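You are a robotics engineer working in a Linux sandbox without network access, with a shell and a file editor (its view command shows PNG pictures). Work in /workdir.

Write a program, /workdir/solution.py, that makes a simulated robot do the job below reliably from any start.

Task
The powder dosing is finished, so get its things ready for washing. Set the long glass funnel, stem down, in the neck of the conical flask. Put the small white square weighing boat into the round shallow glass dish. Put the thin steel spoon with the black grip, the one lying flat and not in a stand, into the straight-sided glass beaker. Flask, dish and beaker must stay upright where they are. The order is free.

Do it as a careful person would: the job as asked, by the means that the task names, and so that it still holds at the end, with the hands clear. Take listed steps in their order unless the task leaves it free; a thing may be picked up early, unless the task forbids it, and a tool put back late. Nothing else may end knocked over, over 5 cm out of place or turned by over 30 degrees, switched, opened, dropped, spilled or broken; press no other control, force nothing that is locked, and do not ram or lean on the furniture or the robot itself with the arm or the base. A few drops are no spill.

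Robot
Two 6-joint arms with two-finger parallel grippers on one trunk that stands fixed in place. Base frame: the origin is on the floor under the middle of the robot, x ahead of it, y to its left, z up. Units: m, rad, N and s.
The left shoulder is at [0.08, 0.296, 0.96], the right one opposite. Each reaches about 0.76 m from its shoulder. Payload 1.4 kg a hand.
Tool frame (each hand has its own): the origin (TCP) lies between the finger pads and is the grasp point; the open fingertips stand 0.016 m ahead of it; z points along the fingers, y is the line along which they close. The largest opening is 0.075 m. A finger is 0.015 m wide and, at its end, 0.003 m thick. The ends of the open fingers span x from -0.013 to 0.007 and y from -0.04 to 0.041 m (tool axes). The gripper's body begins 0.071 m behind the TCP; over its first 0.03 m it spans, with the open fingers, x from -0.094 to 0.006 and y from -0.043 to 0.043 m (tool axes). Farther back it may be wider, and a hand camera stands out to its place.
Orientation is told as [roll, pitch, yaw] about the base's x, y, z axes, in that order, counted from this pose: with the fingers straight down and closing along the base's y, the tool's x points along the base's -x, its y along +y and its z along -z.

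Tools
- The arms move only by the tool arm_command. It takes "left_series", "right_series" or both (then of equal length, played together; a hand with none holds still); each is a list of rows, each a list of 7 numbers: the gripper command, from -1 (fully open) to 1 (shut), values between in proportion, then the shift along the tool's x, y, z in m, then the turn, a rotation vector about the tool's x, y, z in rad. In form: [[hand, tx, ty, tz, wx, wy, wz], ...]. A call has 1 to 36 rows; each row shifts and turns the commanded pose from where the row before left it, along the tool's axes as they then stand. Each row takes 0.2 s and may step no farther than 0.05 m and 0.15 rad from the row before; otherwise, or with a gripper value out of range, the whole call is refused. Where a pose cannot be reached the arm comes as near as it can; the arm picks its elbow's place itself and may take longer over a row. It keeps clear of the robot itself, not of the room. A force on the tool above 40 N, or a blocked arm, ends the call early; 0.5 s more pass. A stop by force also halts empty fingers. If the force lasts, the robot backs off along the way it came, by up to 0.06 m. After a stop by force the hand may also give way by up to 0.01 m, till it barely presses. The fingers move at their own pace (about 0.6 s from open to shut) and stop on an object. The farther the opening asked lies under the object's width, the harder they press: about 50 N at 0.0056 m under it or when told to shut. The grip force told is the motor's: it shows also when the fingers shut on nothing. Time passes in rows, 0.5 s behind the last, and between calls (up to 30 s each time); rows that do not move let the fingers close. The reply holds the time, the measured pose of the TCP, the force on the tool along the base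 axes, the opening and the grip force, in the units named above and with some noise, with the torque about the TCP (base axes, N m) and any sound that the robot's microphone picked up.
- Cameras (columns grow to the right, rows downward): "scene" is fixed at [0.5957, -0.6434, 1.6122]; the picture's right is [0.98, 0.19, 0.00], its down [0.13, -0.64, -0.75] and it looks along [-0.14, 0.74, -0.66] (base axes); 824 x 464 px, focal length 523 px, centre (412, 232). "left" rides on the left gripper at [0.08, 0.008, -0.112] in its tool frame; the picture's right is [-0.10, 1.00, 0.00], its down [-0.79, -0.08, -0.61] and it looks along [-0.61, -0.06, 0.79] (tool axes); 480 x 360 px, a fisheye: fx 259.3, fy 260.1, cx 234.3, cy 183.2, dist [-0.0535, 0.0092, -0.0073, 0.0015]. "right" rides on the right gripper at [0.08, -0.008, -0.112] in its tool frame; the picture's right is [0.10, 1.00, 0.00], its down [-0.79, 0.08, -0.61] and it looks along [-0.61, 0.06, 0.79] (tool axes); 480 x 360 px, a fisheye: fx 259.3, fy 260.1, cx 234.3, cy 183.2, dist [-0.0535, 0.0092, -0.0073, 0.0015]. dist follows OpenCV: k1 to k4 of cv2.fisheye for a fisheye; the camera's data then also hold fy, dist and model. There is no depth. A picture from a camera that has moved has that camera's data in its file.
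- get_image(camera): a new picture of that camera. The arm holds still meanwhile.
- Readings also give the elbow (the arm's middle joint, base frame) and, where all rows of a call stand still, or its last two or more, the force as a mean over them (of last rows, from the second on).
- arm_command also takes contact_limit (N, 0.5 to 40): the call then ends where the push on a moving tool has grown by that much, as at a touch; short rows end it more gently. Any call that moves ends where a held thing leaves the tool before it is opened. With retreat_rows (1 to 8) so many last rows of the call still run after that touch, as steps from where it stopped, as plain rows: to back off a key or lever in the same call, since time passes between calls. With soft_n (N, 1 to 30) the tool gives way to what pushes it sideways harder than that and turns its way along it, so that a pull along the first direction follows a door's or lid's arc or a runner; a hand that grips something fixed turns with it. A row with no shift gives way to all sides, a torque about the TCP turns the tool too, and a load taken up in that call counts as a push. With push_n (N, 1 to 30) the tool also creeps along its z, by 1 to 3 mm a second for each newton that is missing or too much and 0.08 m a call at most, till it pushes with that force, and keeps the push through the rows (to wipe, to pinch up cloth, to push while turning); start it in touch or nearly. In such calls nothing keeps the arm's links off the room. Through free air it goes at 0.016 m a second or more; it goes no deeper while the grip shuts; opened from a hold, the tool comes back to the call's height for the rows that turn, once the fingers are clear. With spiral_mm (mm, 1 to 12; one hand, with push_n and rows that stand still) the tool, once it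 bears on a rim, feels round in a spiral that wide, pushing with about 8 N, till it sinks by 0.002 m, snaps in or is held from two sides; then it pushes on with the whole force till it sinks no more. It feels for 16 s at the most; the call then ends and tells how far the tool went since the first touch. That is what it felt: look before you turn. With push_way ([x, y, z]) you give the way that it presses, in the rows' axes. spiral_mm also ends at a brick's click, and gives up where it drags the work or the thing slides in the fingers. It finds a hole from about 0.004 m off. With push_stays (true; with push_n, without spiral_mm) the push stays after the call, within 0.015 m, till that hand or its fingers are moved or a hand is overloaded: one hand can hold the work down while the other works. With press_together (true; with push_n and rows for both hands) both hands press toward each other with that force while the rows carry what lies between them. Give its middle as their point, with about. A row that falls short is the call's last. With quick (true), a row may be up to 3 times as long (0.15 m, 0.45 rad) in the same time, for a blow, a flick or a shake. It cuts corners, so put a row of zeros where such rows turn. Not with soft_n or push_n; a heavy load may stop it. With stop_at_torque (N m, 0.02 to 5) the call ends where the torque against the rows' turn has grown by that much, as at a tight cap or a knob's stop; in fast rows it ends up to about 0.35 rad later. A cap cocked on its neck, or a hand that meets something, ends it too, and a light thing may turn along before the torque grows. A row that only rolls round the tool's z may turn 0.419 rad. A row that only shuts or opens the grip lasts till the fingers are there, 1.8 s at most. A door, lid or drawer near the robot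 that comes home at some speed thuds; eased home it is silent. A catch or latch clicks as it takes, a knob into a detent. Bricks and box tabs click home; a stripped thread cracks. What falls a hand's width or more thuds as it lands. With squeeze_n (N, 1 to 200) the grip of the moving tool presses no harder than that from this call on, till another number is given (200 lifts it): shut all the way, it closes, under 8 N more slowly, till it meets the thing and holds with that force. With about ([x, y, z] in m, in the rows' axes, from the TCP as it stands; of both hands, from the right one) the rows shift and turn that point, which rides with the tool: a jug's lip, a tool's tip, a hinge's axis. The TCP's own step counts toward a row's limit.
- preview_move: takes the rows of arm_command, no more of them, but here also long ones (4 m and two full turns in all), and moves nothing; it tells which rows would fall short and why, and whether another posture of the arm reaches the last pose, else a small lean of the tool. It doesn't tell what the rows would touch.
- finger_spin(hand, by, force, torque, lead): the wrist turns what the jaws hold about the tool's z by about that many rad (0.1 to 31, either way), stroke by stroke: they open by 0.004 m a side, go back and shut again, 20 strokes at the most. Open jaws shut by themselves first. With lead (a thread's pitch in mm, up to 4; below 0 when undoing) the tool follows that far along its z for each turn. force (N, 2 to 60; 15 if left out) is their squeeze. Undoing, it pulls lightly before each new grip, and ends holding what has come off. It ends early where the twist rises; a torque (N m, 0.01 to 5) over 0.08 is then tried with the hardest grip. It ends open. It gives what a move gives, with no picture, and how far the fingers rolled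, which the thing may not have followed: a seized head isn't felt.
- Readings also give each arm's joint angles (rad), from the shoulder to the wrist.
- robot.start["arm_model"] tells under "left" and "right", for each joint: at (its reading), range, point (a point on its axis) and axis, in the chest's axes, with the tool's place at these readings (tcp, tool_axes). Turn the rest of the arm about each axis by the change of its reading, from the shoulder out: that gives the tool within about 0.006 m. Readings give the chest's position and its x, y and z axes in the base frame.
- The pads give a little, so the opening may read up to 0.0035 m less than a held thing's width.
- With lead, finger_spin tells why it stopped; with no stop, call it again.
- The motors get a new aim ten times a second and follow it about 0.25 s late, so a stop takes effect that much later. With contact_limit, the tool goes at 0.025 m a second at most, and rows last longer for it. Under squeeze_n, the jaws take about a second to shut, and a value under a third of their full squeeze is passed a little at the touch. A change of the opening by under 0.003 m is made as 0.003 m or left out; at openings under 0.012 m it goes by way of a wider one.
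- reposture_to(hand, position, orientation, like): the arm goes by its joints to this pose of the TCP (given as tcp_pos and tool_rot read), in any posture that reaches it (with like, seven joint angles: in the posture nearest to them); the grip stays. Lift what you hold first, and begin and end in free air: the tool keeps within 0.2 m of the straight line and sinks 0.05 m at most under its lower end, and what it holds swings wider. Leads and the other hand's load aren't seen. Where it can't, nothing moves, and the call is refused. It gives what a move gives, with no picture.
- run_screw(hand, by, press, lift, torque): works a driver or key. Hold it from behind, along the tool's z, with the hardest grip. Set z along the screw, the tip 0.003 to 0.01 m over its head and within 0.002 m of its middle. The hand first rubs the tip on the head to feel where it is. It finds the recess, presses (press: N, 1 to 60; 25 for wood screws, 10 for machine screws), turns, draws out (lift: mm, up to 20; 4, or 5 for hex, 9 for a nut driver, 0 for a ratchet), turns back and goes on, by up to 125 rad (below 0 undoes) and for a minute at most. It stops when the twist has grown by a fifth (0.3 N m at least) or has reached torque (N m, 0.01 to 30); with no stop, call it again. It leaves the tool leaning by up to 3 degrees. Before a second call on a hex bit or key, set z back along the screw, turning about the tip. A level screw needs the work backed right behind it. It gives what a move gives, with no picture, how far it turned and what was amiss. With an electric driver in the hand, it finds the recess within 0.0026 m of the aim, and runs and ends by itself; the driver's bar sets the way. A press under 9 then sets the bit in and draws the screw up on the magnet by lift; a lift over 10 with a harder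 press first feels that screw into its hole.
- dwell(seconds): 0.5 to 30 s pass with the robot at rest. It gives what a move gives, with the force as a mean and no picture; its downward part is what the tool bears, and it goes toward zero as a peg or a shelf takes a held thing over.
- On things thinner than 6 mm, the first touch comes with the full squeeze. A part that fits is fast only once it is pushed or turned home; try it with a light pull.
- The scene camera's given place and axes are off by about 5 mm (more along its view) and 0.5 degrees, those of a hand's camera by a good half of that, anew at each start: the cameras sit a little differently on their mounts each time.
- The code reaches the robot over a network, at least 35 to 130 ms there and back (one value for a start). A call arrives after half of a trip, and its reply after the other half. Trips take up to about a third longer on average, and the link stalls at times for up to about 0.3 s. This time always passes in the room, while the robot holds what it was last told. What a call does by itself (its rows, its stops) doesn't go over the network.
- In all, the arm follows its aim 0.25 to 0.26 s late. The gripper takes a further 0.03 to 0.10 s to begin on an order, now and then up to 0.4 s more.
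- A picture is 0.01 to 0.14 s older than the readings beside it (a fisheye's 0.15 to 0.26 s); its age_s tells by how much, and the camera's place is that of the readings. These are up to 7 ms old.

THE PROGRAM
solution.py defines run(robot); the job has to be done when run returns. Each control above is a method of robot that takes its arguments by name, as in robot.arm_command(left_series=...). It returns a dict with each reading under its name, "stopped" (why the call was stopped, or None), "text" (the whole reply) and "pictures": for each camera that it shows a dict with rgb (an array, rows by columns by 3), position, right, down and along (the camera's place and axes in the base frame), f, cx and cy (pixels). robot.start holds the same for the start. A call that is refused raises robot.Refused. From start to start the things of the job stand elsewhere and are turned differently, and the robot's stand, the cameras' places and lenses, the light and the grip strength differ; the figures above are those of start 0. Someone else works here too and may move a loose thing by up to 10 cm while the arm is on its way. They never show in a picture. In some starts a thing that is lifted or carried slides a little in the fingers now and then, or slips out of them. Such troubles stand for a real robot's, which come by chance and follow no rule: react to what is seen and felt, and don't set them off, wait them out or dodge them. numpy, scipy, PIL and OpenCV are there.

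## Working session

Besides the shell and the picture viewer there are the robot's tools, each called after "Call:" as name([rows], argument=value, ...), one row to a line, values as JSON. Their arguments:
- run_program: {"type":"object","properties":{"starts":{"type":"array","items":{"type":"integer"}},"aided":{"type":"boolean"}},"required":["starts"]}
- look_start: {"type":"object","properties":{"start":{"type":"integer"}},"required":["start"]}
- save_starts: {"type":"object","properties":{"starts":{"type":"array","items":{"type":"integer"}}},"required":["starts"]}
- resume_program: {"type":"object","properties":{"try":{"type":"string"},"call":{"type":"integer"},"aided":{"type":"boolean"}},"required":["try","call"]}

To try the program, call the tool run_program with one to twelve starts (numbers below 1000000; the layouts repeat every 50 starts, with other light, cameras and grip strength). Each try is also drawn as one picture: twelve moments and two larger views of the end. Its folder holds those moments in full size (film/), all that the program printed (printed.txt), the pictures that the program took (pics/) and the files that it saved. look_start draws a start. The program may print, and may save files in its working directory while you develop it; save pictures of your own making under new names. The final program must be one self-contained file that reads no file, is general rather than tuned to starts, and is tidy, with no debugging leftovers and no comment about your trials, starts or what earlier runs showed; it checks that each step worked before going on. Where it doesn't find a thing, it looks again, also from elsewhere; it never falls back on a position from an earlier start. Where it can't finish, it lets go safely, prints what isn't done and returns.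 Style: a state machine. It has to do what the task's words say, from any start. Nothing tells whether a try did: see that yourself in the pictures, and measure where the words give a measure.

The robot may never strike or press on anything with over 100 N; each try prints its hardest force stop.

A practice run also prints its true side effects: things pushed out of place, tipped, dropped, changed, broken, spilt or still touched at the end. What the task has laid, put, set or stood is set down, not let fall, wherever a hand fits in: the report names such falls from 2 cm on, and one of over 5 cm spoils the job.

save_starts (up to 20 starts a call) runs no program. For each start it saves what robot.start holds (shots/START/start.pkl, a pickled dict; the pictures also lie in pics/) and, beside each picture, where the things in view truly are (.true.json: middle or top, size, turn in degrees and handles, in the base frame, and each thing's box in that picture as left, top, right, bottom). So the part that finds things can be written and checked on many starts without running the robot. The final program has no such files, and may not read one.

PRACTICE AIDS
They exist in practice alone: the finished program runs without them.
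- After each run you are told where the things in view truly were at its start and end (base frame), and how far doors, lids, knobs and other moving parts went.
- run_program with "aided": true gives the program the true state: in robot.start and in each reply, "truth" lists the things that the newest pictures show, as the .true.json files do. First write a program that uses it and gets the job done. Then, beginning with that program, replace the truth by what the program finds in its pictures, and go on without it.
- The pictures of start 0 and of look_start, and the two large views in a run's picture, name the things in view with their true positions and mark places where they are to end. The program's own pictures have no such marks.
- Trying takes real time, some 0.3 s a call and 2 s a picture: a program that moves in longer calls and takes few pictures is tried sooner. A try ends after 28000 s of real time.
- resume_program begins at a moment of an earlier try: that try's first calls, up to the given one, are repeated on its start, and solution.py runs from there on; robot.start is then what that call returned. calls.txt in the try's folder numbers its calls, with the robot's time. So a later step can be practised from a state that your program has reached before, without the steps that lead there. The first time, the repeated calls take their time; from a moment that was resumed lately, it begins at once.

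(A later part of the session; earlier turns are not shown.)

View /workdir/dev/z.png

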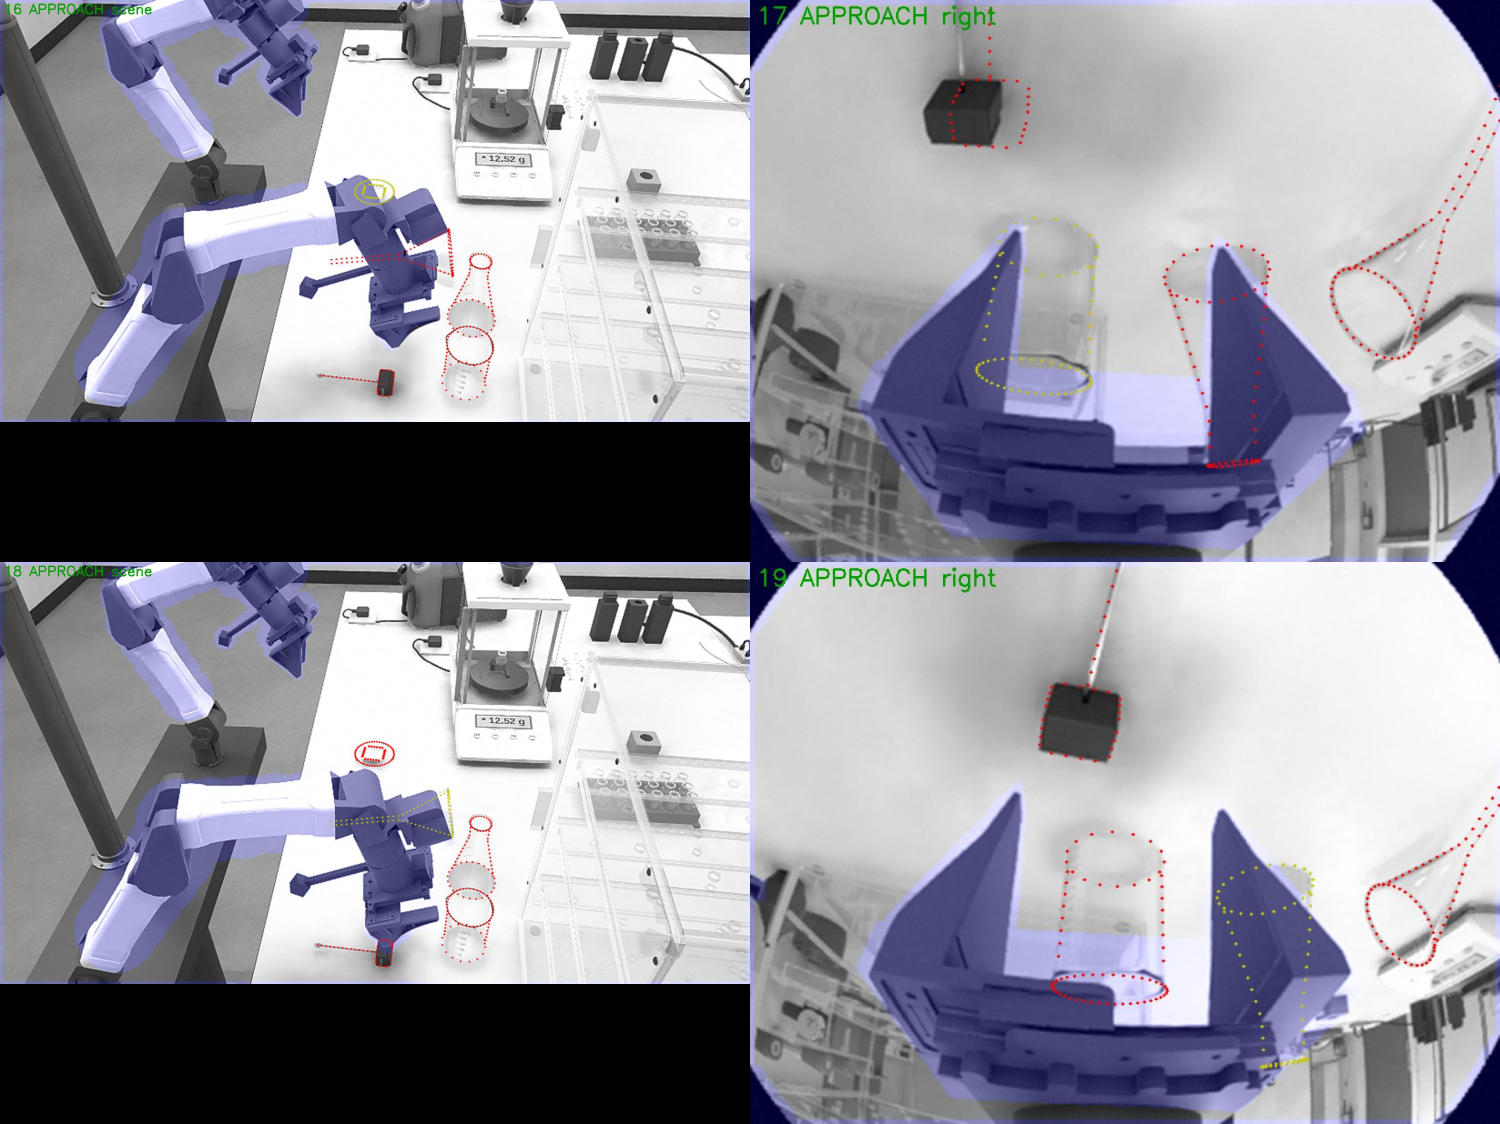

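View /workdir/dev/z2.png

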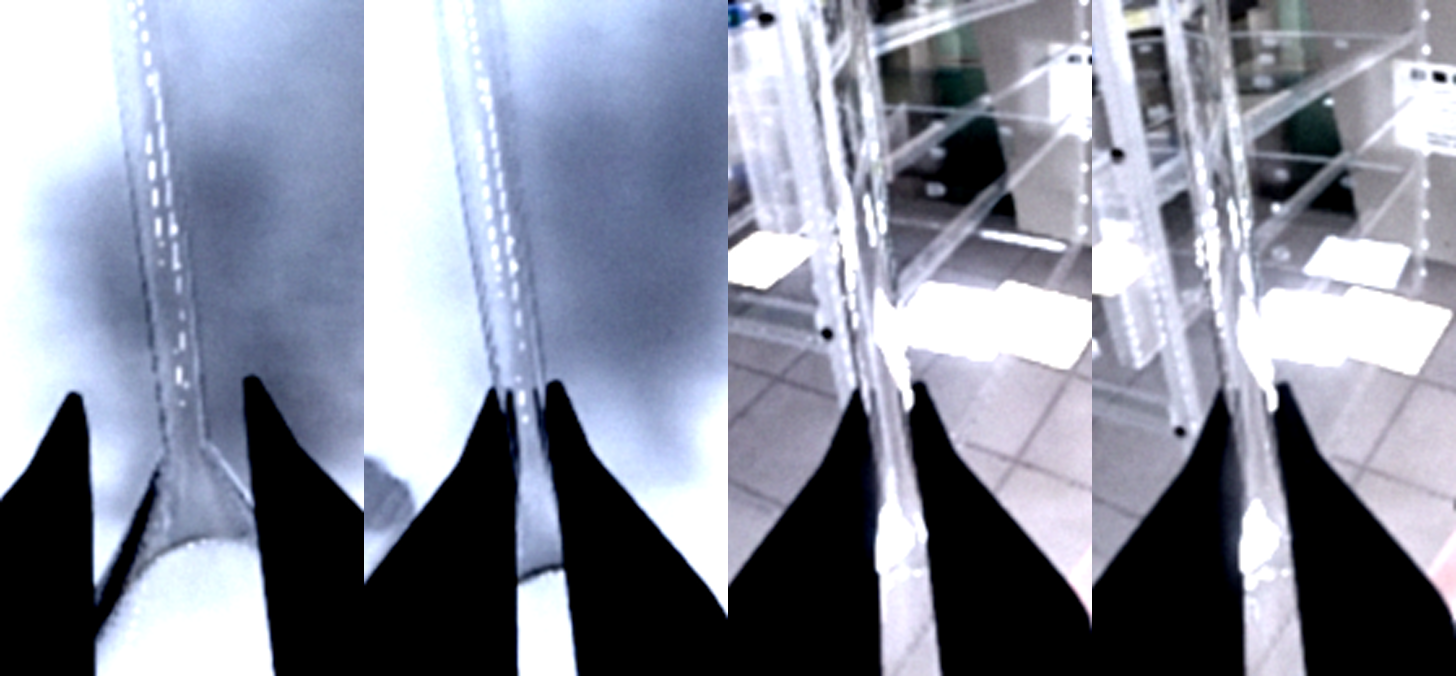

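```bash
cd /workdir && wc -l parts/*.py dev/debug.py && cat parts/p0_head.py parts/p1_robot.py
```

```text
   79 parts/p0_head.py
   83 parts/p1_robot.py
  336 parts/p2_vision.py
  242 parts/p3_world.py
  222 parts/p4_plan.py
  313 parts/p5_task.py
   51 dev/debug.py
 1326 total
"""Gets the powder dosing things ready for washing.

The funnel goes stem down into the flask, the weighing boat into the dish and the spoon into
the beaker. Things are found by matching their outlines in the pictures, the same outlines tell
where the hands truly are, and every move is checked for reach and clearance before it is made.
"""
import enum
import itertools

import cv2
import numpy as np
from scipy.spatial.transform import Rotation

BENCH = 0.91                                  # height of the bench top
UP = np.array([0.0, 0.0, 1.0])
SIDE = {"left": 1, "right": -1}
DEG = np.pi / 180


# ---------------------------------------------------------------------------------- geometry

def turn(vector):
    """Rotation matrices of rotation vectors (any leading shape)."""
    vector = np.asarray(vector, float)
    return Rotation.from_rotvec(vector.reshape(-1, 3)).as_matrix().reshape(vector.shape + (3,))


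def turn_of(matrix):
    return Rotation.from_matrix(matrix).as_rotvec()


def spin(axis, angle):
    """Rotation matrices about base axis 0, 1 or 2."""
    angle = np.asarray(angle, float)
    i, j = (axis + 1) % 3, (axis + 2) % 3
    out = np.zeros(angle.shape + (3, 3))
    out[..., axis, axis] = 1
    out[..., i, i] = out[..., j, j] = np.cos(angle)
    out[..., j, i] = np.sin(angle)
    out[..., i, j] = -out[..., j, i]
    return out


def apply(matrix, vector):
    return np.einsum("...ij,...j->...i", matrix, vector)


def unit(vector):
    return vector / (np.linalg.norm(vector, axis=-1, keepdims=True) + 1e-12)


def compose(a, b):
    """Poses are pairs (position, rotation); this is pose b, given in frame a."""
    return a[0] + apply(a[1], b[0]), a[1] @ b[1]


def inverse(a):
    back = np.swapaxes(a[1], -1, -2)
    return -apply(back, a[0]), back


def shifted(pose, by):
    return pose[0] + by, pose[1]


def twisted(pose, twist):
    """The pose moved by twist[:3] and turned about its own origin by twist[3:] (base axes)."""
    return pose[0] + twist[..., :3], turn(twist[..., 3:]) @ pose[1]


def twist_between(a, b):
    return np.r_[b[0] - a[0], turn_of(b[1] @ a[1].T)]


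def spread(shift, angle):
    """Uncertainty of a pose, as a twist of standard deviations."""
    return np.r_[np.broadcast_to(shift, 3), np.broadcast_to(angle, 3)]


# --------------------------------------------------------------------------- the robot's body

FINGERS_DOWN = np.diag([-1.0, 1.0, -1.0])
UPPER_ARM, FOREARM = np.array([0, 0, 0.264]), np.array([-0.06, 0, 0.245])
WRIST, HAND = np.array([0, 0, 0.074]), np.array([0.044, 0, 0.1664])
JOINT_LOW = np.array([-1.3, -1.536, 0.33, -1.536, -1.536, -2.059])
JOINT_HIGH = np.array([1.3, 2.059, 3.054, 1.536, 1.536, 2.059])
OPEN = 0.075


def tool_axes(yaw, tilt, roll=0.0):
    """Fingers down, then rolled about x, swung forward by tilt and turned by yaw."""
    return spin(2, yaw) @ spin(0, roll) @ spin(1, -np.asarray(tilt)) @ FINGERS_DOWN


def arm_root(hand):
    return np.array([0.06, 0.3 * SIDE[hand], 0.96])


def links(hand, joints):
    """Frames of upper arm, forearm, wrist and tool, for joint angles of any leading shape."""
    q = np.moveaxis(joints, -1, 0)
    swing = spin(2, q[0])
    upper = arm_root(hand) + 0.02 * swing[..., 0], swing @ spin(1, q[1])
    fore = compose(upper, (UPPER_ARM, spin(1, q[2])))
    wrist = compose(fore, (FOREARM, spin(1, q[3])))
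    roll = compose(wrist, (WRIST, spin(0, q[4]) @ spin(2, q[5])))
    return upper, fore, wrist, compose(roll, (HAND, np.eye(3)))


def joints_for(hand, pose):
    """Joint angles of tool poses, and how far these lie inside the arm's reach (m; < 0: beyond)."""
    pivot = pose[0] - apply(pose[1], HAND) - arm_root(hand)
    swing = np.arctan2(pivot[..., 1], pivot[..., 0])
    m = spin(2, -swing) @ pose[1]
    pitch = (np.arctan2(m[..., 0, 2], m[..., 2, 2]) + 1) % (2 * np.pi) - 1
    out = np.hypot(pivot[..., 0], pivot[..., 1]) - 0.02 - WRIST[2] * np.sin(pitch)
    up = pivot[..., 2] - WRIST[2] * np.cos(pitch)
    a, b, span = UPPER_ARM[2], np.linalg.norm(FOREARM), np.hypot(out, up)
    bend = np.arccos(np.clip((span ** 2 - a * a - b * b) / (2 * a * b), -1, 1))
    shoulder = np.arctan2(out, up) - np.arctan2(b * np.sin(bend), a + b * np.cos(bend))
    elbow = bend + np.arctan2(-FOREARM[0], FOREARM[2])
    joints = np.stack([swing, shoulder, elbow, pitch - shoulder - elbow,
                       -np.arcsin(np.clip(m[..., 1, 2], -1, 1)), np.arctan2(m[..., 1, 0], m[..., 1, 1])], -1)
    return joints, a + b - span


def joint_room(joints):
    """How far the joints are from their limits, as a length at the hand."""
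    return 0.15 * np.minimum(joints - JOINT_LOW, JOINT_HIGH - joints).min(-1)


def beads(start, end, count):
    """Balls (x, y, z, radius) in a row."""
    return np.linspace(start, end, count)


def hand_balls(hand, opening):
    """The gripper with its camera, as balls in the tool frame."""
    o, y = opening / 2, 0.008 * SIDE[hand]
    half = np.vstack([
        [[0.001, o + 0.002, 0.013, 0.003], [0.004, o + 0.002, 0.006, 0.003], [-0.005, o + 0.002, 0.006, 0.003]],
        beads([0.003, o + 0.003, -0.002, 0.004], [-0.002, o + 0.016, -0.056, 0.009], 6),
        beads([-0.010, o + 0.003, -0.002, 0.004], [-0.050, o + 0.012, -0.058, 0.012], 5),
        beads([-0.002, o + 0.016, -0.062, 0.011], [-0.083, o + 0.016, -0.062, 0.011], 6),
        beads([-0.006, 0.031, -0.084, 0.016], [-0.082, 0.031, -0.084, 0.016], 4)])
    return np.vstack([half, half * [1, -1, 1, 1],
                      beads([-0.009, 0, -0.085, 0.016], [-0.079, 0, -0.085, 0.016], 3),
                      beads([-0.044, 0, -0.11, 0.034], [-0.044, 0, -0.166, 0.034], 3),
                      beads([-0.005, 0, -0.125, 0.01], [0.068, y, -0.122, 0.01], 5),
                      [[0.087, y, -0.121, 0.017]]])


LINK_BALLS = (beads([0, 0, 0.08, 0.05], [0, 0, 0.264, 0.05], 5),
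              beads([-0.05, 0, 0.02, 0.046], [-0.06, 0, 0.245, 0.04], 7),
              np.array([[-0.025, 0, 0.02, 0.034], [0.022, 0, 0.04, 0.032], [-0.06, 0, 0.074, 0.044]]))


def placed(pose, balls):
    centres = balls[:, :3] @ np.swapaxes(pose[1], -1, -2) + pose[0][..., None, :]
    return np.concatenate([centres, np.broadcast_to(balls[:, 3:], centres.shape[:-1] + (1,))], -1)
```

```bash
cd /workdir && cat parts/p2_vision.py
```

```text
# ------------------------------------------------------------------------ outlines of things

LINE, STEP, SHINE = 0, 1, 2      # a dark line; an edge that is darker to its left; a bright line
FUNNEL_STEM, FUNNEL_CONE = 0.142, 0.094
SPOON_GRIP = np.array([0.014, 0.016, 0.0125])             # half sizes
SPOON_LENGTH = 0.1115                                     # from the grip's middle to the bowl's end
FLASK_HEIGHT, BEAKER_HEIGHT = 0.145, 0.095


def ring(radius, height, count, kind):
    angle = (np.arange(count) + 0.5) * 2 * np.pi / count
    c, s = np.cos(angle), np.sin(angle)
    points = np.stack([radius * c, radius * s, height + 0 * c], -1)
    return points, np.stack([-s, c, 0 * c], -1), kind, 1.0


def flanks(eye, low, high, count):
    """Both silhouette lines of a cone between two (radius, height) pairs, as seen from eye."""
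    share = np.tile((np.arange(count) + 0.5) / count, 2)
    radius, height = low[0] + share * (high[0] - low[0]), low[1] + share * (high[1] - low[1])
    slope = (high[0] - low[0]) / (high[1] - low[1])
    x, y, z = (eye[..., k, None] for k in range(3))
    cosine = (low[0] + slope * (z - low[1])) / np.hypot(x, y)
    angle = np.arctan2(y, x) + np.repeat([1, -1], count) * np.arccos(np.clip(cosine, -1, 1))
    c, s = np.cos(angle), np.sin(angle)
    points = np.stack([radius * c, radius * s, height + 0 * c], -1)
    return points, np.stack([slope * c, slope * s, 1 + 0 * c], -1), LINE, np.abs(cosine) < 0.95


def block(eye, half, count):
    """The edges of a dark box that lie on its silhouette, as seen from eye."""
    parts = []
    for along, sign_a, sign_b in itertools.product(range(3), (1, -1), (1, -1)):
        a, b = (along + 1) % 3, (along + 2) % 3
        points = np.zeros((count, 3))
        points[:, along] = half[along] * 1.7 * ((np.arange(count) + 0.5) / count - 0.5)
        points[:, a], points[:, b] = sign_a * half[a], sign_b * half[b]
        way = (sign_a * eye[..., a] > half[a]) * 1.0 - (sign_b * eye[..., b] > half[b])
        tangent = (way * sign_a * sign_b)[..., None, None] * np.eye(3)[along]
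        parts.append((points, tangent, STEP, np.abs(way)[..., None]))
    return parts


def square(half, height, count, kind):
    run = ((np.arange(count) + 0.5) / count - 0.5) * 1.6 * half
    side = np.stack([half + 0 * run, run, height + 0 * run], -1)
    quarters = spin(2, np.arange(4) * np.pi / 2)
    return [(side @ q.T, q[:, 1] * (-1 if kind == STEP else 1), kind, 1.0) for q in quarters]


FINGER_EDGE = np.array([[-0.042, 0.0375, -0.0375], [-0.0254, 0.0375, -0.0125], [-0.0154, 0.0375, 0.003],
                        [-0.0039, 0.0375, 0.0146], [0.006, 0.039, 0.0184], [0.006, 0.042, 0.003],
                        [0.006, 0.0446, -0.012], [0.006, 0.0526, -0.031], [0.006, 0.0608, -0.0507],
                        [0.006, 0.0613, -0.059]])


def gripper_edges():
    """The silhouette of the open fingers as their own camera sees it."""
    parts = []
    for side in (1, -1):
        for a, b, count in zip(FINGER_EDGE, FINGER_EDGE[1:], (6, 4, 3, 2, 3, 3, 4, 4, 2)):
            points = (a + np.outer((np.arange(count) + 0.5) / count, b - a)) * [1, side, 1]
            parts.append((points, -side * unit(b - a) * [1, side, 1], STEP, 1.0))
    return parts


def outline(name, eye):
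    """Points, tangents, kinds and weights of a thing's visible curves, in its own frame."""
    if name == "dish":
        parts = [ring(0.043, 0.0128, 48, LINE)]
    elif name == "beaker":
        parts = [ring(0.0345, 0.095, 40, LINE), flanks(eye, (0.0323, 0.01), (0.0323, 0.08), 8),
                 ring(0.0346, 0.002, 16, STEP)]
    elif name == "flask":
        parts = [ring(0.017, 0.1434, 24, LINE), flanks(eye, (0.0151, 0.108), (0.0151, 0.135), 3),
                 flanks(eye, (0.0384, 0.008), (0.0151, 0.107), 10), ring(0.0416, 0.002, 24, STEP)]
    elif name == "funnel":
        parts = [ring(0.0442, 0.0932, 36, LINE), flanks(eye, (0.0045, 0.0), (0.0407, 0.09), 12),
                 flanks(eye, (0.0039, -FUNNEL_STEM), (0.0039, 0.0), 14)]
    elif name == "boat":
        parts = square(0.0236, 0.01, 6, STEP) + square(0.0218, 0.01, 6, SHINE)
    elif name == "gripper":
        parts = gripper_edges()
    else:
        rod = np.outer(np.linspace(-0.105, -0.02, 14), UP)
        parts = block(eye, np.array([0.0119, 0.0154, 0.011]), 4) + [(rod, UP, LINE, 1.0)]
    shapes = [eye.shape[:-1] + (part[0].shape[-2],) for part in parts]
    points, tangents = (np.concatenate([np.broadcast_to(part[k], shape + (3,))
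                                        for part, shape in zip(parts, shapes)], -2) for k in (0, 1))
    kinds = np.concatenate([np.full(shape[-1], part[2]) for part, shape in zip(parts, shapes)])
    weights = np.concatenate([np.broadcast_to(part[3], shape) for part, shape in zip(parts, shapes)], -1)
    return points, tangents, kinds, weights * 1.0


def lying(name, x, y, yaw):
    """Pose of a thing that rests on the bench; funnel and spoon lie with their z along yaw."""
    height, tilt = {"funnel": (0.0285, 80 * DEG), "spoon": (SPOON_GRIP[0], 90 * DEG)}.get(name, (0.0, 0.0))
    x, y, yaw = np.broadcast_arrays(x, y, yaw)
    return np.stack([x, y, BENCH + height + 0 * x], -1), spin(2, yaw) @ spin(1, tilt)


def yaw_of(pose):
    return np.arctan2(-pose[1][0, 1], pose[1][1, 1])


# ---------------------------------------------------------------------------------- pictures

class Belief:
    """All unknowns as one Gaussian; each is a deviation in units of its first spread."""

    def __init__(self):
        self.mean, self.covariance = np.zeros(0), np.zeros((0, 0))

    def claim(self, count):
        slots = np.arange(count) + len(self.mean)
        self.mean, self.covariance = np.pad(self.mean, (0, count)), np.pad(self.covariance, (0, count))
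        self.forget(slots)
        return slots

    def forget(self, slots, kept=0.0):
        """Lets these unknowns take new values, which keep the given share of the old ones."""
        self.mean[slots] *= kept
        self.covariance[slots] *= kept
        self.covariance[:, slots] *= kept
        self.covariance[slots, slots] += 1 - kept ** 2

    def loosen(self, slots, by):
        self.covariance[slots, slots] += np.square(by)

    def draws(self, slots, count, rng):
        """Random states in which these slots vary; the first one is the mean."""
        root = np.linalg.cholesky(self.covariance[np.ix_(slots, slots)] + 1e-12 * np.eye(len(slots)))
        states = np.tile(self.mean, (count, 1))
        states[1:, slots] += 1.2 * rng.normal(size=(count - 1, len(slots))) @ root.T
        return states

    def fit(self, pairs, start=None, windows=(3, 2.5, 2, 1.5, 1.5, 1), keep=False):
        """The state in which outlines and pictures of the (view, thing) pairs agree best, and
        how unlikely it was beforehand. With keep, the belief takes it in."""
        bodies = list({id(body): body for pair in pairs for body in pair}.values())
        slots = np.unique(np.concatenate([body.slots for body in bodies]))
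        before = np.linalg.inv(self.covariance[np.ix_(slots, slots)])
        state = (self.mean if start is None else start).copy()
        nudges = np.zeros((len(slots) + 1, len(state)))
        nudges[1 + np.arange(len(slots)), slots] = 1e-4
        for window in windows:
            poses, twists = {}, {}
            for body in bodies:
                p, r = body.pose_at(state + nudges)
                change = r[1:] @ r[0].T
                poses[id(body)] = p[0], r[0]
                twists[id(body)] = np.c_[p[1:] - p[0], change[:, 2, 1], change[:, 0, 2], change[:, 1, 0]].T / 1e-4
            normal, pull = before.copy(), before @ (self.mean - state)[slots]
            for view, thing in pairs:
                offsets, weights, slopes, points = view.offsets(thing.name, poses[id(thing)], poses[id(view)], window)
                jacobian = sum(sign * np.hstack([slopes, np.cross(points - poses[id(body)][0], slopes)])
                               @ twists[id(body)] for body, sign in ((thing, 1), (view, -1)))
                normal += jacobian.T @ (jacobian * weights[:, None])
                pull += jacobian.T @ (weights * offsets)
            state[slots] += np.linalg.solve(normal, pull)
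        step = (state - self.mean)[slots]
        if keep:
            gain = self.covariance[:, slots] @ before
            self.mean = self.mean + gain @ step
            self.covariance -= gain @ (self.covariance[np.ix_(slots, slots)] - np.linalg.inv(normal)) @ gain.T
            self.covariance = (self.covariance + self.covariance.T) / 2
        return state, step @ before @ step


class Body:
    """Something with an uncertain pose: pose_at(states) depends on these slots of the state."""

    def __init__(self, name, slots, pose_at):
        self.name, self.slots, self.pose_at = name, slots, pose_at


def camera_pose(picture):
    axes = np.array([picture["right"], picture["down"], picture["along"]], float).T
    return np.array(picture["position"], float), Rotation.from_matrix(axes).as_matrix()


class View(Body):
    """A picture with its line and edge maps; its pose is that of the camera."""

    WAYS = 12                                                       # orientations per half turn

    def __init__(self, picture, camera):
        super().__init__(camera.name, camera.slots, camera.pose_at)
        self.focal = np.array([picture["f"], picture.get("fy", picture["f"])])
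        self.centre = np.array([picture["cx"], picture["cy"]]) - 0.5
        self.fisheye = picture["dist"] if picture.get("model") == "fisheye" else None
        self.gray = np.asarray(picture["rgb"], np.float32).mean(2)
        self.usable = np.zeros(self.gray.shape, np.uint8)
        self.usable[3:-3, 3:-3] = 1
        if self.fisheye is not None:
            y, x = np.indices(self.gray.shape)
            rim = (cv2.blur(self.gray, (3, 3)) < 12) & (np.hypot(x - self.centre[0], y - self.centre[1]) > 220)
            self.usable[cv2.dilate(rim.astype(np.uint8), np.ones((11, 11))) > 0] = 0
        self.filter()

    def filter(self):
        """Fills the maps [kind, orientation, row, column] of strength over the grain."""
        level = cv2.GaussianBlur(self.gray, (0, 0), 3) + 30
        bright = level > np.percentile(level, 55)
        y, x = np.mgrid[-6:7, -6:7].astype(np.float32)

        def responses(width, order):
            out = []
            for angle in np.arange(self.WAYS) * np.pi / self.WAYS:
                across = (x * np.cos(angle) + y * np.sin(angle)) / width
                bell = np.exp(-0.5 * (across ** 2 + ((y * np.cos(angle) - x * np.sin(angle)) / 2) ** 2))
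                kernel = bell * (across if order == 1 else across ** 2 - (bell * across ** 2).sum() / bell.sum())
                out.append(cv2.filter2D(self.gray, -1, kernel / np.abs(kernel).sum()) / level)
            out = np.array(out)
            return out / max(1.48 * np.median(np.abs(out[::3, bright])), 0.002)

        ridge, edge = responses(0.9, 2), responses(0.9, 1)
        dark = np.maximum(ridge - 0.4 * np.abs(edge), 0.3 * np.abs(edge))
        shine = -ridge - 0.2 * np.abs(edge)
        self.strength = np.concatenate([dark, edge, -edge, shine])
        self.evidence = np.maximum(self.strength - 1, 0)
        self.evidence /= self.evidence + 3
        self.busy = np.maximum(self.evidence.max(0) - 0.25, 0)
        self.merits = {}

    def merit(self, slack):
        """Evidence over the clutter around it, for outlines that may lie slack pixels off."""
        if slack not in self.merits:
            disc = cv2.getStructuringElement(cv2.MORPH_ELLIPSE, (2 * slack + 1, 2 * slack + 1))
            wide = np.array([cv2.dilate(layer, disc) for layer in self.evidence])
            for a, b in ((0, 1), (1, 3), (3, 4)):
                group = wide[a * self.WAYS:b * self.WAYS]
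                group -= cv2.GaussianBlur(group.mean(0), (0, 0), 4 + slack)
            self.merits[slack] = (wide * 127).astype(np.int8)
        return self.merits[slack]

    def project(self, points):
        """Pixels of points given in the camera's frame."""
        flat, depth = points[..., :2], points[..., 2]
        if self.fisheye is None:
            scale = 1 / np.maximum(depth, 1e-3)
        else:
            radius = np.hypot(flat[..., 0], flat[..., 1]) + 1e-9
            angle = np.arctan2(radius, depth)
            k, s = self.fisheye, np.minimum(angle, 1.3) ** 2
            scale = angle * (1 + s * (k[0] + s * (k[1] + s * (k[2] + s * k[3])))) / radius
        return flat * scale[..., None] * self.focal + self.centre

    def cell(self, pixels):
        rows, columns = self.gray.shape
        return (np.clip(pixels[..., 1] + 0.5, 0, rows - 1).astype(int),
                np.clip(pixels[..., 0] + 0.5, 0, columns - 1).astype(int))

    def hide(self, balls, camera, margin):
        """Marks what lies behind (or around) these balls as not usable."""
        centres = (balls[:, :3] - camera[0]) @ camera[1]
        distance = np.linalg.norm(centres, axis=1)
        ahead = (centres[:, 2] > 0.3 * distance) & (distance > 0.03)
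        radii = (balls[:, 3] + margin) / distance * self.focal[0]
        if self.fisheye is None:
            radii *= (distance / np.maximum(centres[:, 2], 1e-3)) ** 1.5
        for pixel, radius in zip(self.project(centres[ahead]), radii[ahead]):
            cv2.circle(self.usable, (int(pixel[0]), int(pixel[1])), int(radius + 2), 0, -1)

    def hide_hull(self, points, camera):
        inside = (points - camera[0]) @ camera[1]
        if inside[:, 2].min() > 0.01:
            hull = cv2.convexHull(self.project(inside).astype(np.int32))
            cv2.fillConvexPoly(self.usable, hull, 0)
            cv2.polylines(self.usable, [hull], True, 0, 5)

    def trace(self, name, seen, every=1):
        """Pixels, normals, map layers, weights and points of a thing at pose seen (camera frame)."""
        points, tangents, kinds, weights = outline(name, inverse(seen)[0])
        back = np.swapaxes(seen[1], -1, -2)
        points = points[..., ::every, :] @ back + seen[0][..., None, :]
        pixels = self.project(points)
        way = self.project(points + 1e-3 * (tangents[..., ::every, :] @ back)) - pixels
        angle = np.arctan2(way[..., 0], -way[..., 1])
        sector = np.rint(angle * self.WAYS / np.pi).astype(int)
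        kinds = kinds[::every]
        layers = np.array([0, 1, 3])[kinds] * self.WAYS + sector % (np.array([1, 2, 1])[kinds] * self.WAYS)
        return pixels, angle, layers, weights[..., ::every], points

    def match(self, name, pose, camera, slack=1, every=1):
        """Mean merit of a thing's outline at the poses, and the share of it that is in view."""
        pixels, _, layers, weights, _ = self.trace(name, compose(inverse(camera), pose), every)
        cell = self.cell(pixels)
        shown = weights * self.usable[cell]
        total = weights.sum(-1) + 1e-9
        return (self.merit(slack)[(layers,) + cell] * shown).sum(-1) / (127 * total), shown.sum(-1) / total

    def doubt(self, name, pose, camera):
        """What speaks against a find: a grip that is not black, no plain bench round a boat or dish."""
        seen = compose(inverse(camera), pose)

        def cells(points):
            return self.cell(self.project(points @ np.swapaxes(seen[1], -1, -2) + seen[0][..., None, :]))

        if name == "spoon":
            grip = self.gray[cells(np.vstack([np.eye(3), -np.eye(3)]) * 0.006)].mean(-1)
            bench = self.gray[cells(np.array(list(itertools.product([0.014], (-0.04, 0.04), (-0.08, -0.04, 0, 0.04)))))]
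            return np.clip(1.5 * (grip / (np.median(bench, -1) + 1) - 0.35), 0, 0.5)
        if name not in ("boat", "dish"):
            return 0.0
        halo = 9 * np.linalg.norm(seen[0], axis=-1)[..., None, None] / self.focal[0]
        around = cells(ring(1, 0, 20, LINE)[0] * ((0.031 if name == "boat" else 0.044) + halo) + 0.005 * UP)
        inside = self.gray[cells(ring(0.008, 0.005, 4, LINE)[0])].mean(-1)
        unlike = np.abs(np.log((np.median(self.gray[around], -1) + 1) / (inside + 1)))
        clutter = np.sort(np.where(self.usable[around], self.busy[around], 0.15), -1)[..., :14].mean(-1)
        return 1.5 * clutter + np.clip(2 * (unlike - 0.12), 0, 0.5)

    def offsets(self, name, pose, camera, window):
        """How far the picture's curves lie beside the thing's outline, with weights and slopes."""
        pixels, angle, layers, weights, points = self.trace(name, compose(inverse(camera), pose))
        normals = np.stack([np.cos(angle), np.sin(angle)], -1)
        steps = np.arange(-int(4 * window) - 2, int(4 * window) + 3) * 0.5
        rows, columns = self.gray.shape
        probe = np.clip(pixels[:, None] + steps[:, None] * normals[:, None], 0, (columns - 1.01, rows - 1.01))
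        u, v = probe[..., 0].astype(int), probe[..., 1].astype(int)
        a, b = probe[..., 0] - u, probe[..., 1] - v
        layer, s = layers[:, None], self.strength
        profile = ((s[layer, v, u] * (1 - a) + s[layer, v, u + 1] * a) * (1 - b)
                   + (s[layer, v + 1, u] * (1 - a) + s[layer, v + 1, u + 1] * a) * b)
        before, here, after = profile[:, :-2], profile[:, 1:-1], profile[:, 2:]
        clear = np.maximum(here - 1, 0)
        peaks = (here >= before) * (here > after) * clear / (clear + 4) * np.exp(-0.5 * (steps[1:-1] / window) ** 2)
        best = np.arange(len(pixels)), peaks.argmax(1)
        bend = np.minimum(before[best] - 2 * here[best] + after[best], -1e-6)
        offsets = steps[1:-1][best[1]] + np.clip(0.25 * (before[best] - after[best]) / bend, -0.25, 0.25)
        weights = weights * peaks[best] * self.usable[self.cell(pixels)]
        slopes = np.stack([((self.project(points + 1e-4 * axis) - pixels) * normals).sum(-1) / 1e-4
                           for axis in camera[1]], -1)
        return offsets, weights, slopes, points @ camera[1].T + camera[0]
```

```bash
cd /workdir && cat parts/p3_world.py
```

```text
# ---------------------------------------------------------------------- what the robot knows

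NAMES = ("beaker", "funnel", "flask", "dish", "spoon", "boat")
VESSEL = {"boat": "dish", "spoon": "beaker", "funnel": "flask"}
BENCH_AREA = np.array([[0.33, -0.56], [0.9, 0.56]])
SEEN = 0.22                       # merit that confirms a thing at its place, and those that find one anew
FOUND = {"beaker": 0.37, "funnel": 0.34, "flask": 0.34, "dish": 0.36, "spoon": 0.45, "boat": 0.34}
SLIP = spread([0.007, 0, 0.007], [0, 12 * DEG, 0])        # how a thing may slide in the fingers


class Arm:
    """One arm: its readings and, by the belief's calibration, where it truly is."""

    ZEROS = 2 * DEG                                           # spreads: of the joints' zeros,
    SAG = 0.003                                               # of their give per N m,
    ROOT = spread(0.006, 0.3 * DEG)                           # of the arm's footing,
    PLAY = np.array([0.15, 0.15, 0.2, 0.3, 0.35, 0.35]) * DEG  # of the joints from stop to stop
    MOUNT = spread([0.003, 0.002, 0.0035], 0.3 * DEG)         # and of the camera on the hand

    def __init__(self, hand, belief, start):
        self.hand, self.belief = hand, belief
        self.slots, self.mount_slots = belief.claim(21), belief.claim(6)
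        self.joints, self.grip = self.joints_in(start), -1.0
        self.opening, self.force = start[hand + "_opening"], np.array(start[hand + "_force"])
        self.mount = compose(inverse(links(hand, self.joints)[3]), camera_pose(start["pictures"][hand]))

    def joints_in(self, reading):
        q, s = reading[self.hand + "_joint angles"], -SIDE[self.hand]
        return np.array([s * q[0], q[1], q[3], q[4], s * (q[5] - np.pi / 2), s * q[6]])

    def read(self, reading):
        joints = self.joints_in(reading)
        travel = np.linalg.norm(joints - self.joints)
        if travel > 0.004:
            self.belief.forget(self.slots[15:], 0.9 * np.exp(-travel / 0.7))
        self.joints = joints
        self.opening, self.force = reading[self.hand + "_opening"], np.array(reading[self.hand + "_force"])

    def joint_errors(self, joints, states):
        upper, fore, wrist, tool = links(self.hand, joints)
        s, e, w, h = (np.sum(point * spin(2, joints[..., 0])[..., 0], -1) for point in
                      (upper[0], fore[0], wrist[0], tool[0] - apply(tool[1], HAND - 0.05 * UP)))
        torques = 9.8 * np.stack([1.1 * e + 0.5 * w + 1.45 * h - 3.05 * s, 0.5 * w + 1.45 * h - 1.95 * e,
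                                  1.2 * (h - w)], -1)
        v = states[..., self.slots]
        sag = (0.002 + self.SAG * v[..., 6:9]) * torques
        return self.ZEROS * v[..., :6] + self.PLAY * v[..., 15:] + sag @ np.eye(6)[1:4]

    def footing(self, states):
        root = arm_root(self.hand), np.eye(3)
        return compose(twisted(root, self.ROOT * states[..., self.slots[9:15]]), inverse(root))

    def frames(self, joints, states=None):
        """True frames of the links for joint readings."""
        states = self.belief.mean if states is None else states
        footing = self.footing(states)
        return [compose(footing, frame) for frame in links(self.hand, joints + self.joint_errors(joints, states))]

    def pose_at(self, states):
        return self.frames(self.joints, states)[3]

    def pose(self):
        return self.pose_at(self.belief.mean)

    def mount_at(self, states):
        return twisted(self.mount, self.MOUNT * states[..., self.mount_slots])

    def camera(self):
        return Body(self.hand, np.r_[self.slots, self.mount_slots],
                    lambda states: compose(self.pose_at(states), self.mount_at(states)))

    def solve(self, pose):
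        """Joint readings that truly put the tool at the poses, and the room left to the arm's limits (m)."""
        true, reach = joints_for(self.hand, compose(inverse(self.footing(self.belief.mean)), pose))
        joints = true - self.joint_errors(true - self.joint_errors(true, self.belief.mean), self.belief.mean)
        return joints, np.minimum(joint_room(joints), reach - 0.002)

    def balls(self, joints, opening):
        frames = self.frames(joints)
        return np.concatenate([placed(frame, balls) for frame, balls in
                               zip(frames, LINK_BALLS + (hand_balls(self.hand, opening),))], -2)


class Thing(Body):
    """One of the job's things; it rests on the bench, or has a holder: a hand or a vessel."""

    def __init__(self, name, belief):
        super().__init__(name, belief.claim(6), None)
        self.own, self.belief = self.slots, belief
        self.known, self.holder, self.doubt, self.seen_by = False, None, None, set()

    def pose(self):
        return self.pose_at(self.belief.mean)

    def rest(self, pose):
        doubt = spread([0.02, 0.02, 0], [0, 0, 10 * DEG * (self.name in VESSEL)])
        self.belief.forget(self.own)
        self.slots, self.doubt, self.known, self.holder, self.seen_by = self.own, doubt, True, None, set()
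        self.pose_at = lambda states: twisted(pose, doubt * states[..., self.own])

    def attach(self, holder, seat, doubt):
        self.belief.forget(self.own)
        self.slots, self.doubt, self.holder, self.seen_by = np.r_[self.own, holder.slots], doubt, holder, set()
        self.pose_at = lambda states: compose(holder.pose_at(states), twisted(seat, doubt * states[..., self.own]))

    def seat(self):
        return compose(inverse(self.holder.pose()), self.pose())

    def loosen(self, by):
        self.belief.loosen(self.own, np.divide(by, self.doubt, out=np.zeros(6), where=self.doubt > 0))


class World:
    """Keeps track of arms, cameras and things."""

    def __init__(self, robot):
        self.robot, self.belief, self.rng = robot, Belief(), np.random.default_rng(0)
        self.arms = {hand: Arm(hand, self.belief, robot.start) for hand in SIDE}
        self.things = {name: Thing(name, self.belief) for name in NAMES}
        self.trial = Thing(None, self.belief)
        slots, given = self.belief.claim(6), camera_pose(robot.start["pictures"]["scene"])
        doubt = spread(0.006, 0.45 * DEG)
        self.scene = Body("scene", slots, lambda states: twisted(given, doubt * states[..., slots]))

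    def calibrate_mount(self, arm, picture):
        """Finds how the camera sits on its hand from the open fingers in its picture."""
        view = View(picture, Body(arm.hand, arm.mount_slots, arm.mount_at))
        fingers = Body("gripper", arm.mount_slots, lambda states: twisted((np.zeros(3), np.eye(3)), 0 * states[..., :6]))
        merit, _, state = self.best_fit(view, fingers)
        if merit > SEEN:
            self.belief.fit([(view, fingers)], state, (1.5, 1), keep=True)

    def view(self, camera, picture):
        """The picture, with all that the robot's own body hides marked."""
        view = View(picture, self.scene if camera == "scene" else self.arms[camera].camera())
        eye = view.pose_at(self.belief.mean)
        for arm in self.arms.values():
            if arm.hand != camera:
                view.hide(arm.balls(arm.joints, arm.opening), eye, 0.004)
                continue
            mount = arm.mount_at(self.belief.mean)
            finger = np.vstack([FINGER_EDGE, [[-0.06, 0.0375, -0.06], [0.006, 0.0375, -0.06]]])
            for side in (1, -1):
                view.hide_hull((finger + [0, (arm.opening - OPEN) / 2, 0]) * [1, side, 1], mount)
            view.hide_hull(np.array(list(itertools.product((-0.09, 0.008), (-0.062, 0.062), (-0.057, -0.07)))), mount)
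        return view

    def best_fit(self, view, thing, count=1200):
        """The best match of a thing near its believed pose: merit, share in view and state."""
        states = self.belief.draws(np.union1d(view.slots, thing.slots), count, self.rng)
        rough = view.match(thing.name, thing.pose_at(states), view.pose_at(states), 2, 2)[0]
        best = -np.inf, 0.0, 0.0, None
        for k in [0, *np.argsort(-rough)[:3]]:
            state, cost = self.belief.fit([(view, thing)], states[k])
            merit, share = view.match(thing.name, thing.pose_at(state), view.pose_at(state))
            if merit - 0.004 * cost > best[0] and cost < 30:
                best = merit - 0.004 * cost, merit / max(share, 0.3), share, state
        return best[1:]

    def track(self, view, thing):
        """Whether the view shows the thing about where it is believed to be; None if it can't tell."""
        share = view.match(thing.name, thing.pose(), view.pose_at(self.belief.mean))[1]
        if share < 0.3:
            return None
        merit, share, state = self.best_fit(view, thing)
        NOTE(view, thing, merit, share)
        if merit < SEEN:
            return False if share > 0.5 else None
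        self.belief.fit([(view, thing)], state, (1.5, 1), keep=True)
        thing.seen_by.add(view.name)
        return True

    def sweep(self, view, name, area, yaws):
        """The best place for a thing on this part of the bench, with its merit."""
        eye = view.pose_at(self.belief.mean)
        x, y = (grid.ravel() for grid in np.meshgrid(*(np.arange(a, b, 0.005) for a, b in area.T)))
        spots = (np.stack([x, y, BENCH + 0 * x], -1) - eye[0]) @ eye[1]
        inside = (spots[:, 2] > 0) & (np.abs(view.project(spots) - view.centre) < view.centre + 20).all(1)
        x, y, rough = x[inside], y[inside], []
        for yaw, part in itertools.product(yaws, range(0, len(x), 4000)):
            poses = lying(name, x[part:part + 4000], y[part:part + 4000], yaw)
            merit = view.match(name, poses, eye, 2 if view.name == "scene" else 3, 2)[0] - view.doubt(name, poses, eye)
            rough += [(merit[k], *poses[0][k, :2], yaw) for k in np.argsort(-merit)[:12]]
        self.trial.name, tried, best = name, [], (0.0, None)
        for _, *place in sorted(rough, reverse=True):
            if len(tried) < 10 and all((np.abs(np.subtract(place, old)) > [0.008, 0.008, 0.15]).any() for old in tried):
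                tried.append(place)
                self.trial.rest(lying(name, *place))
                state, cost = self.belief.fit([(view, self.trial)], windows=(4, 3, 2.5, 2, 1.5, 1))
                pose, camera = self.trial.pose_at(state), view.pose_at(state)
                merit, share = view.match(name, pose, camera)
                merit = merit / max(share, 0.75) - view.doubt(name, pose, camera) - 0.004 * cost
                DBG.append((merit, share, pose))
                if merit > best[0]:
                    best = merit, pose
        return best

    def find(self, view, thing):
        """Searches the bench in this view for a thing that is unknown or has left its place."""
        area, yaw = BENCH_AREA, 0.0
        if thing.known:
            area = np.clip(thing.pose()[0][:2] + [[-0.14], [0.14]], *BENCH_AREA)
            yaw = yaw_of(thing.pose())
        rounds = {"boat": [np.arange(0, 90, 15)], "funnel": [np.arange(-10, 11, 5), np.arange(15, 350, 5)],
                  "spoon": [np.arange(-12, 13, 6), np.arange(18, 348, 6)]}.get(thing.name, [np.zeros(1)])
        usable, eye = view.usable.copy(), view.pose_at(self.belief.mean)
        for other in self.things.values():
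            if other is not thing and view.name in other.seen_by:
                points = outline(other.name, compose(inverse(other.pose()), eye)[0])[0]
                view.hide(placed(other.pose(), np.c_[points, np.full(len(points), 0.001)]), eye, 0)
        for yaws in rounds:
            merit, pose = self.sweep(view, thing.name, area, yaw + yaws * DEG)
            if merit > FOUND[thing.name]:
                break
        view.usable = usable
        if merit > FOUND[thing.name]:
            NOTE(view, thing, merit, -1)
            thing.rest(pose)
            self.track(view, thing)

    def study(self, camera, picture):
        """Takes in all that one picture shows."""
        view = self.view(camera, picture)
        missing = [thing for thing in self.things.values() if thing.known]
        missing.sort(key=lambda thing: thing.holder is not None)
        for thing in missing:
            thing.seen_by.discard(camera)
            thing.loosen(SLIP / 5 if self.arms.get(camera, False) is thing.holder else spread(0.0004, 0.2 * DEG))
        for _ in range(2):
            missing = [thing for thing in missing if self.track(view, thing) is False]
        for thing in self.things.values():
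            if thing in missing and self.arms.get(camera, False) is thing.holder:
                thing.loosen(SLIP)
                self.track(view, thing)
            elif not thing.known or thing in missing and thing.holder is None:
                self.find(view, thing)
        SHOW(self, view)


DBG=[]
def NOTE(*a): pass
def SHOW(*a): pass
```

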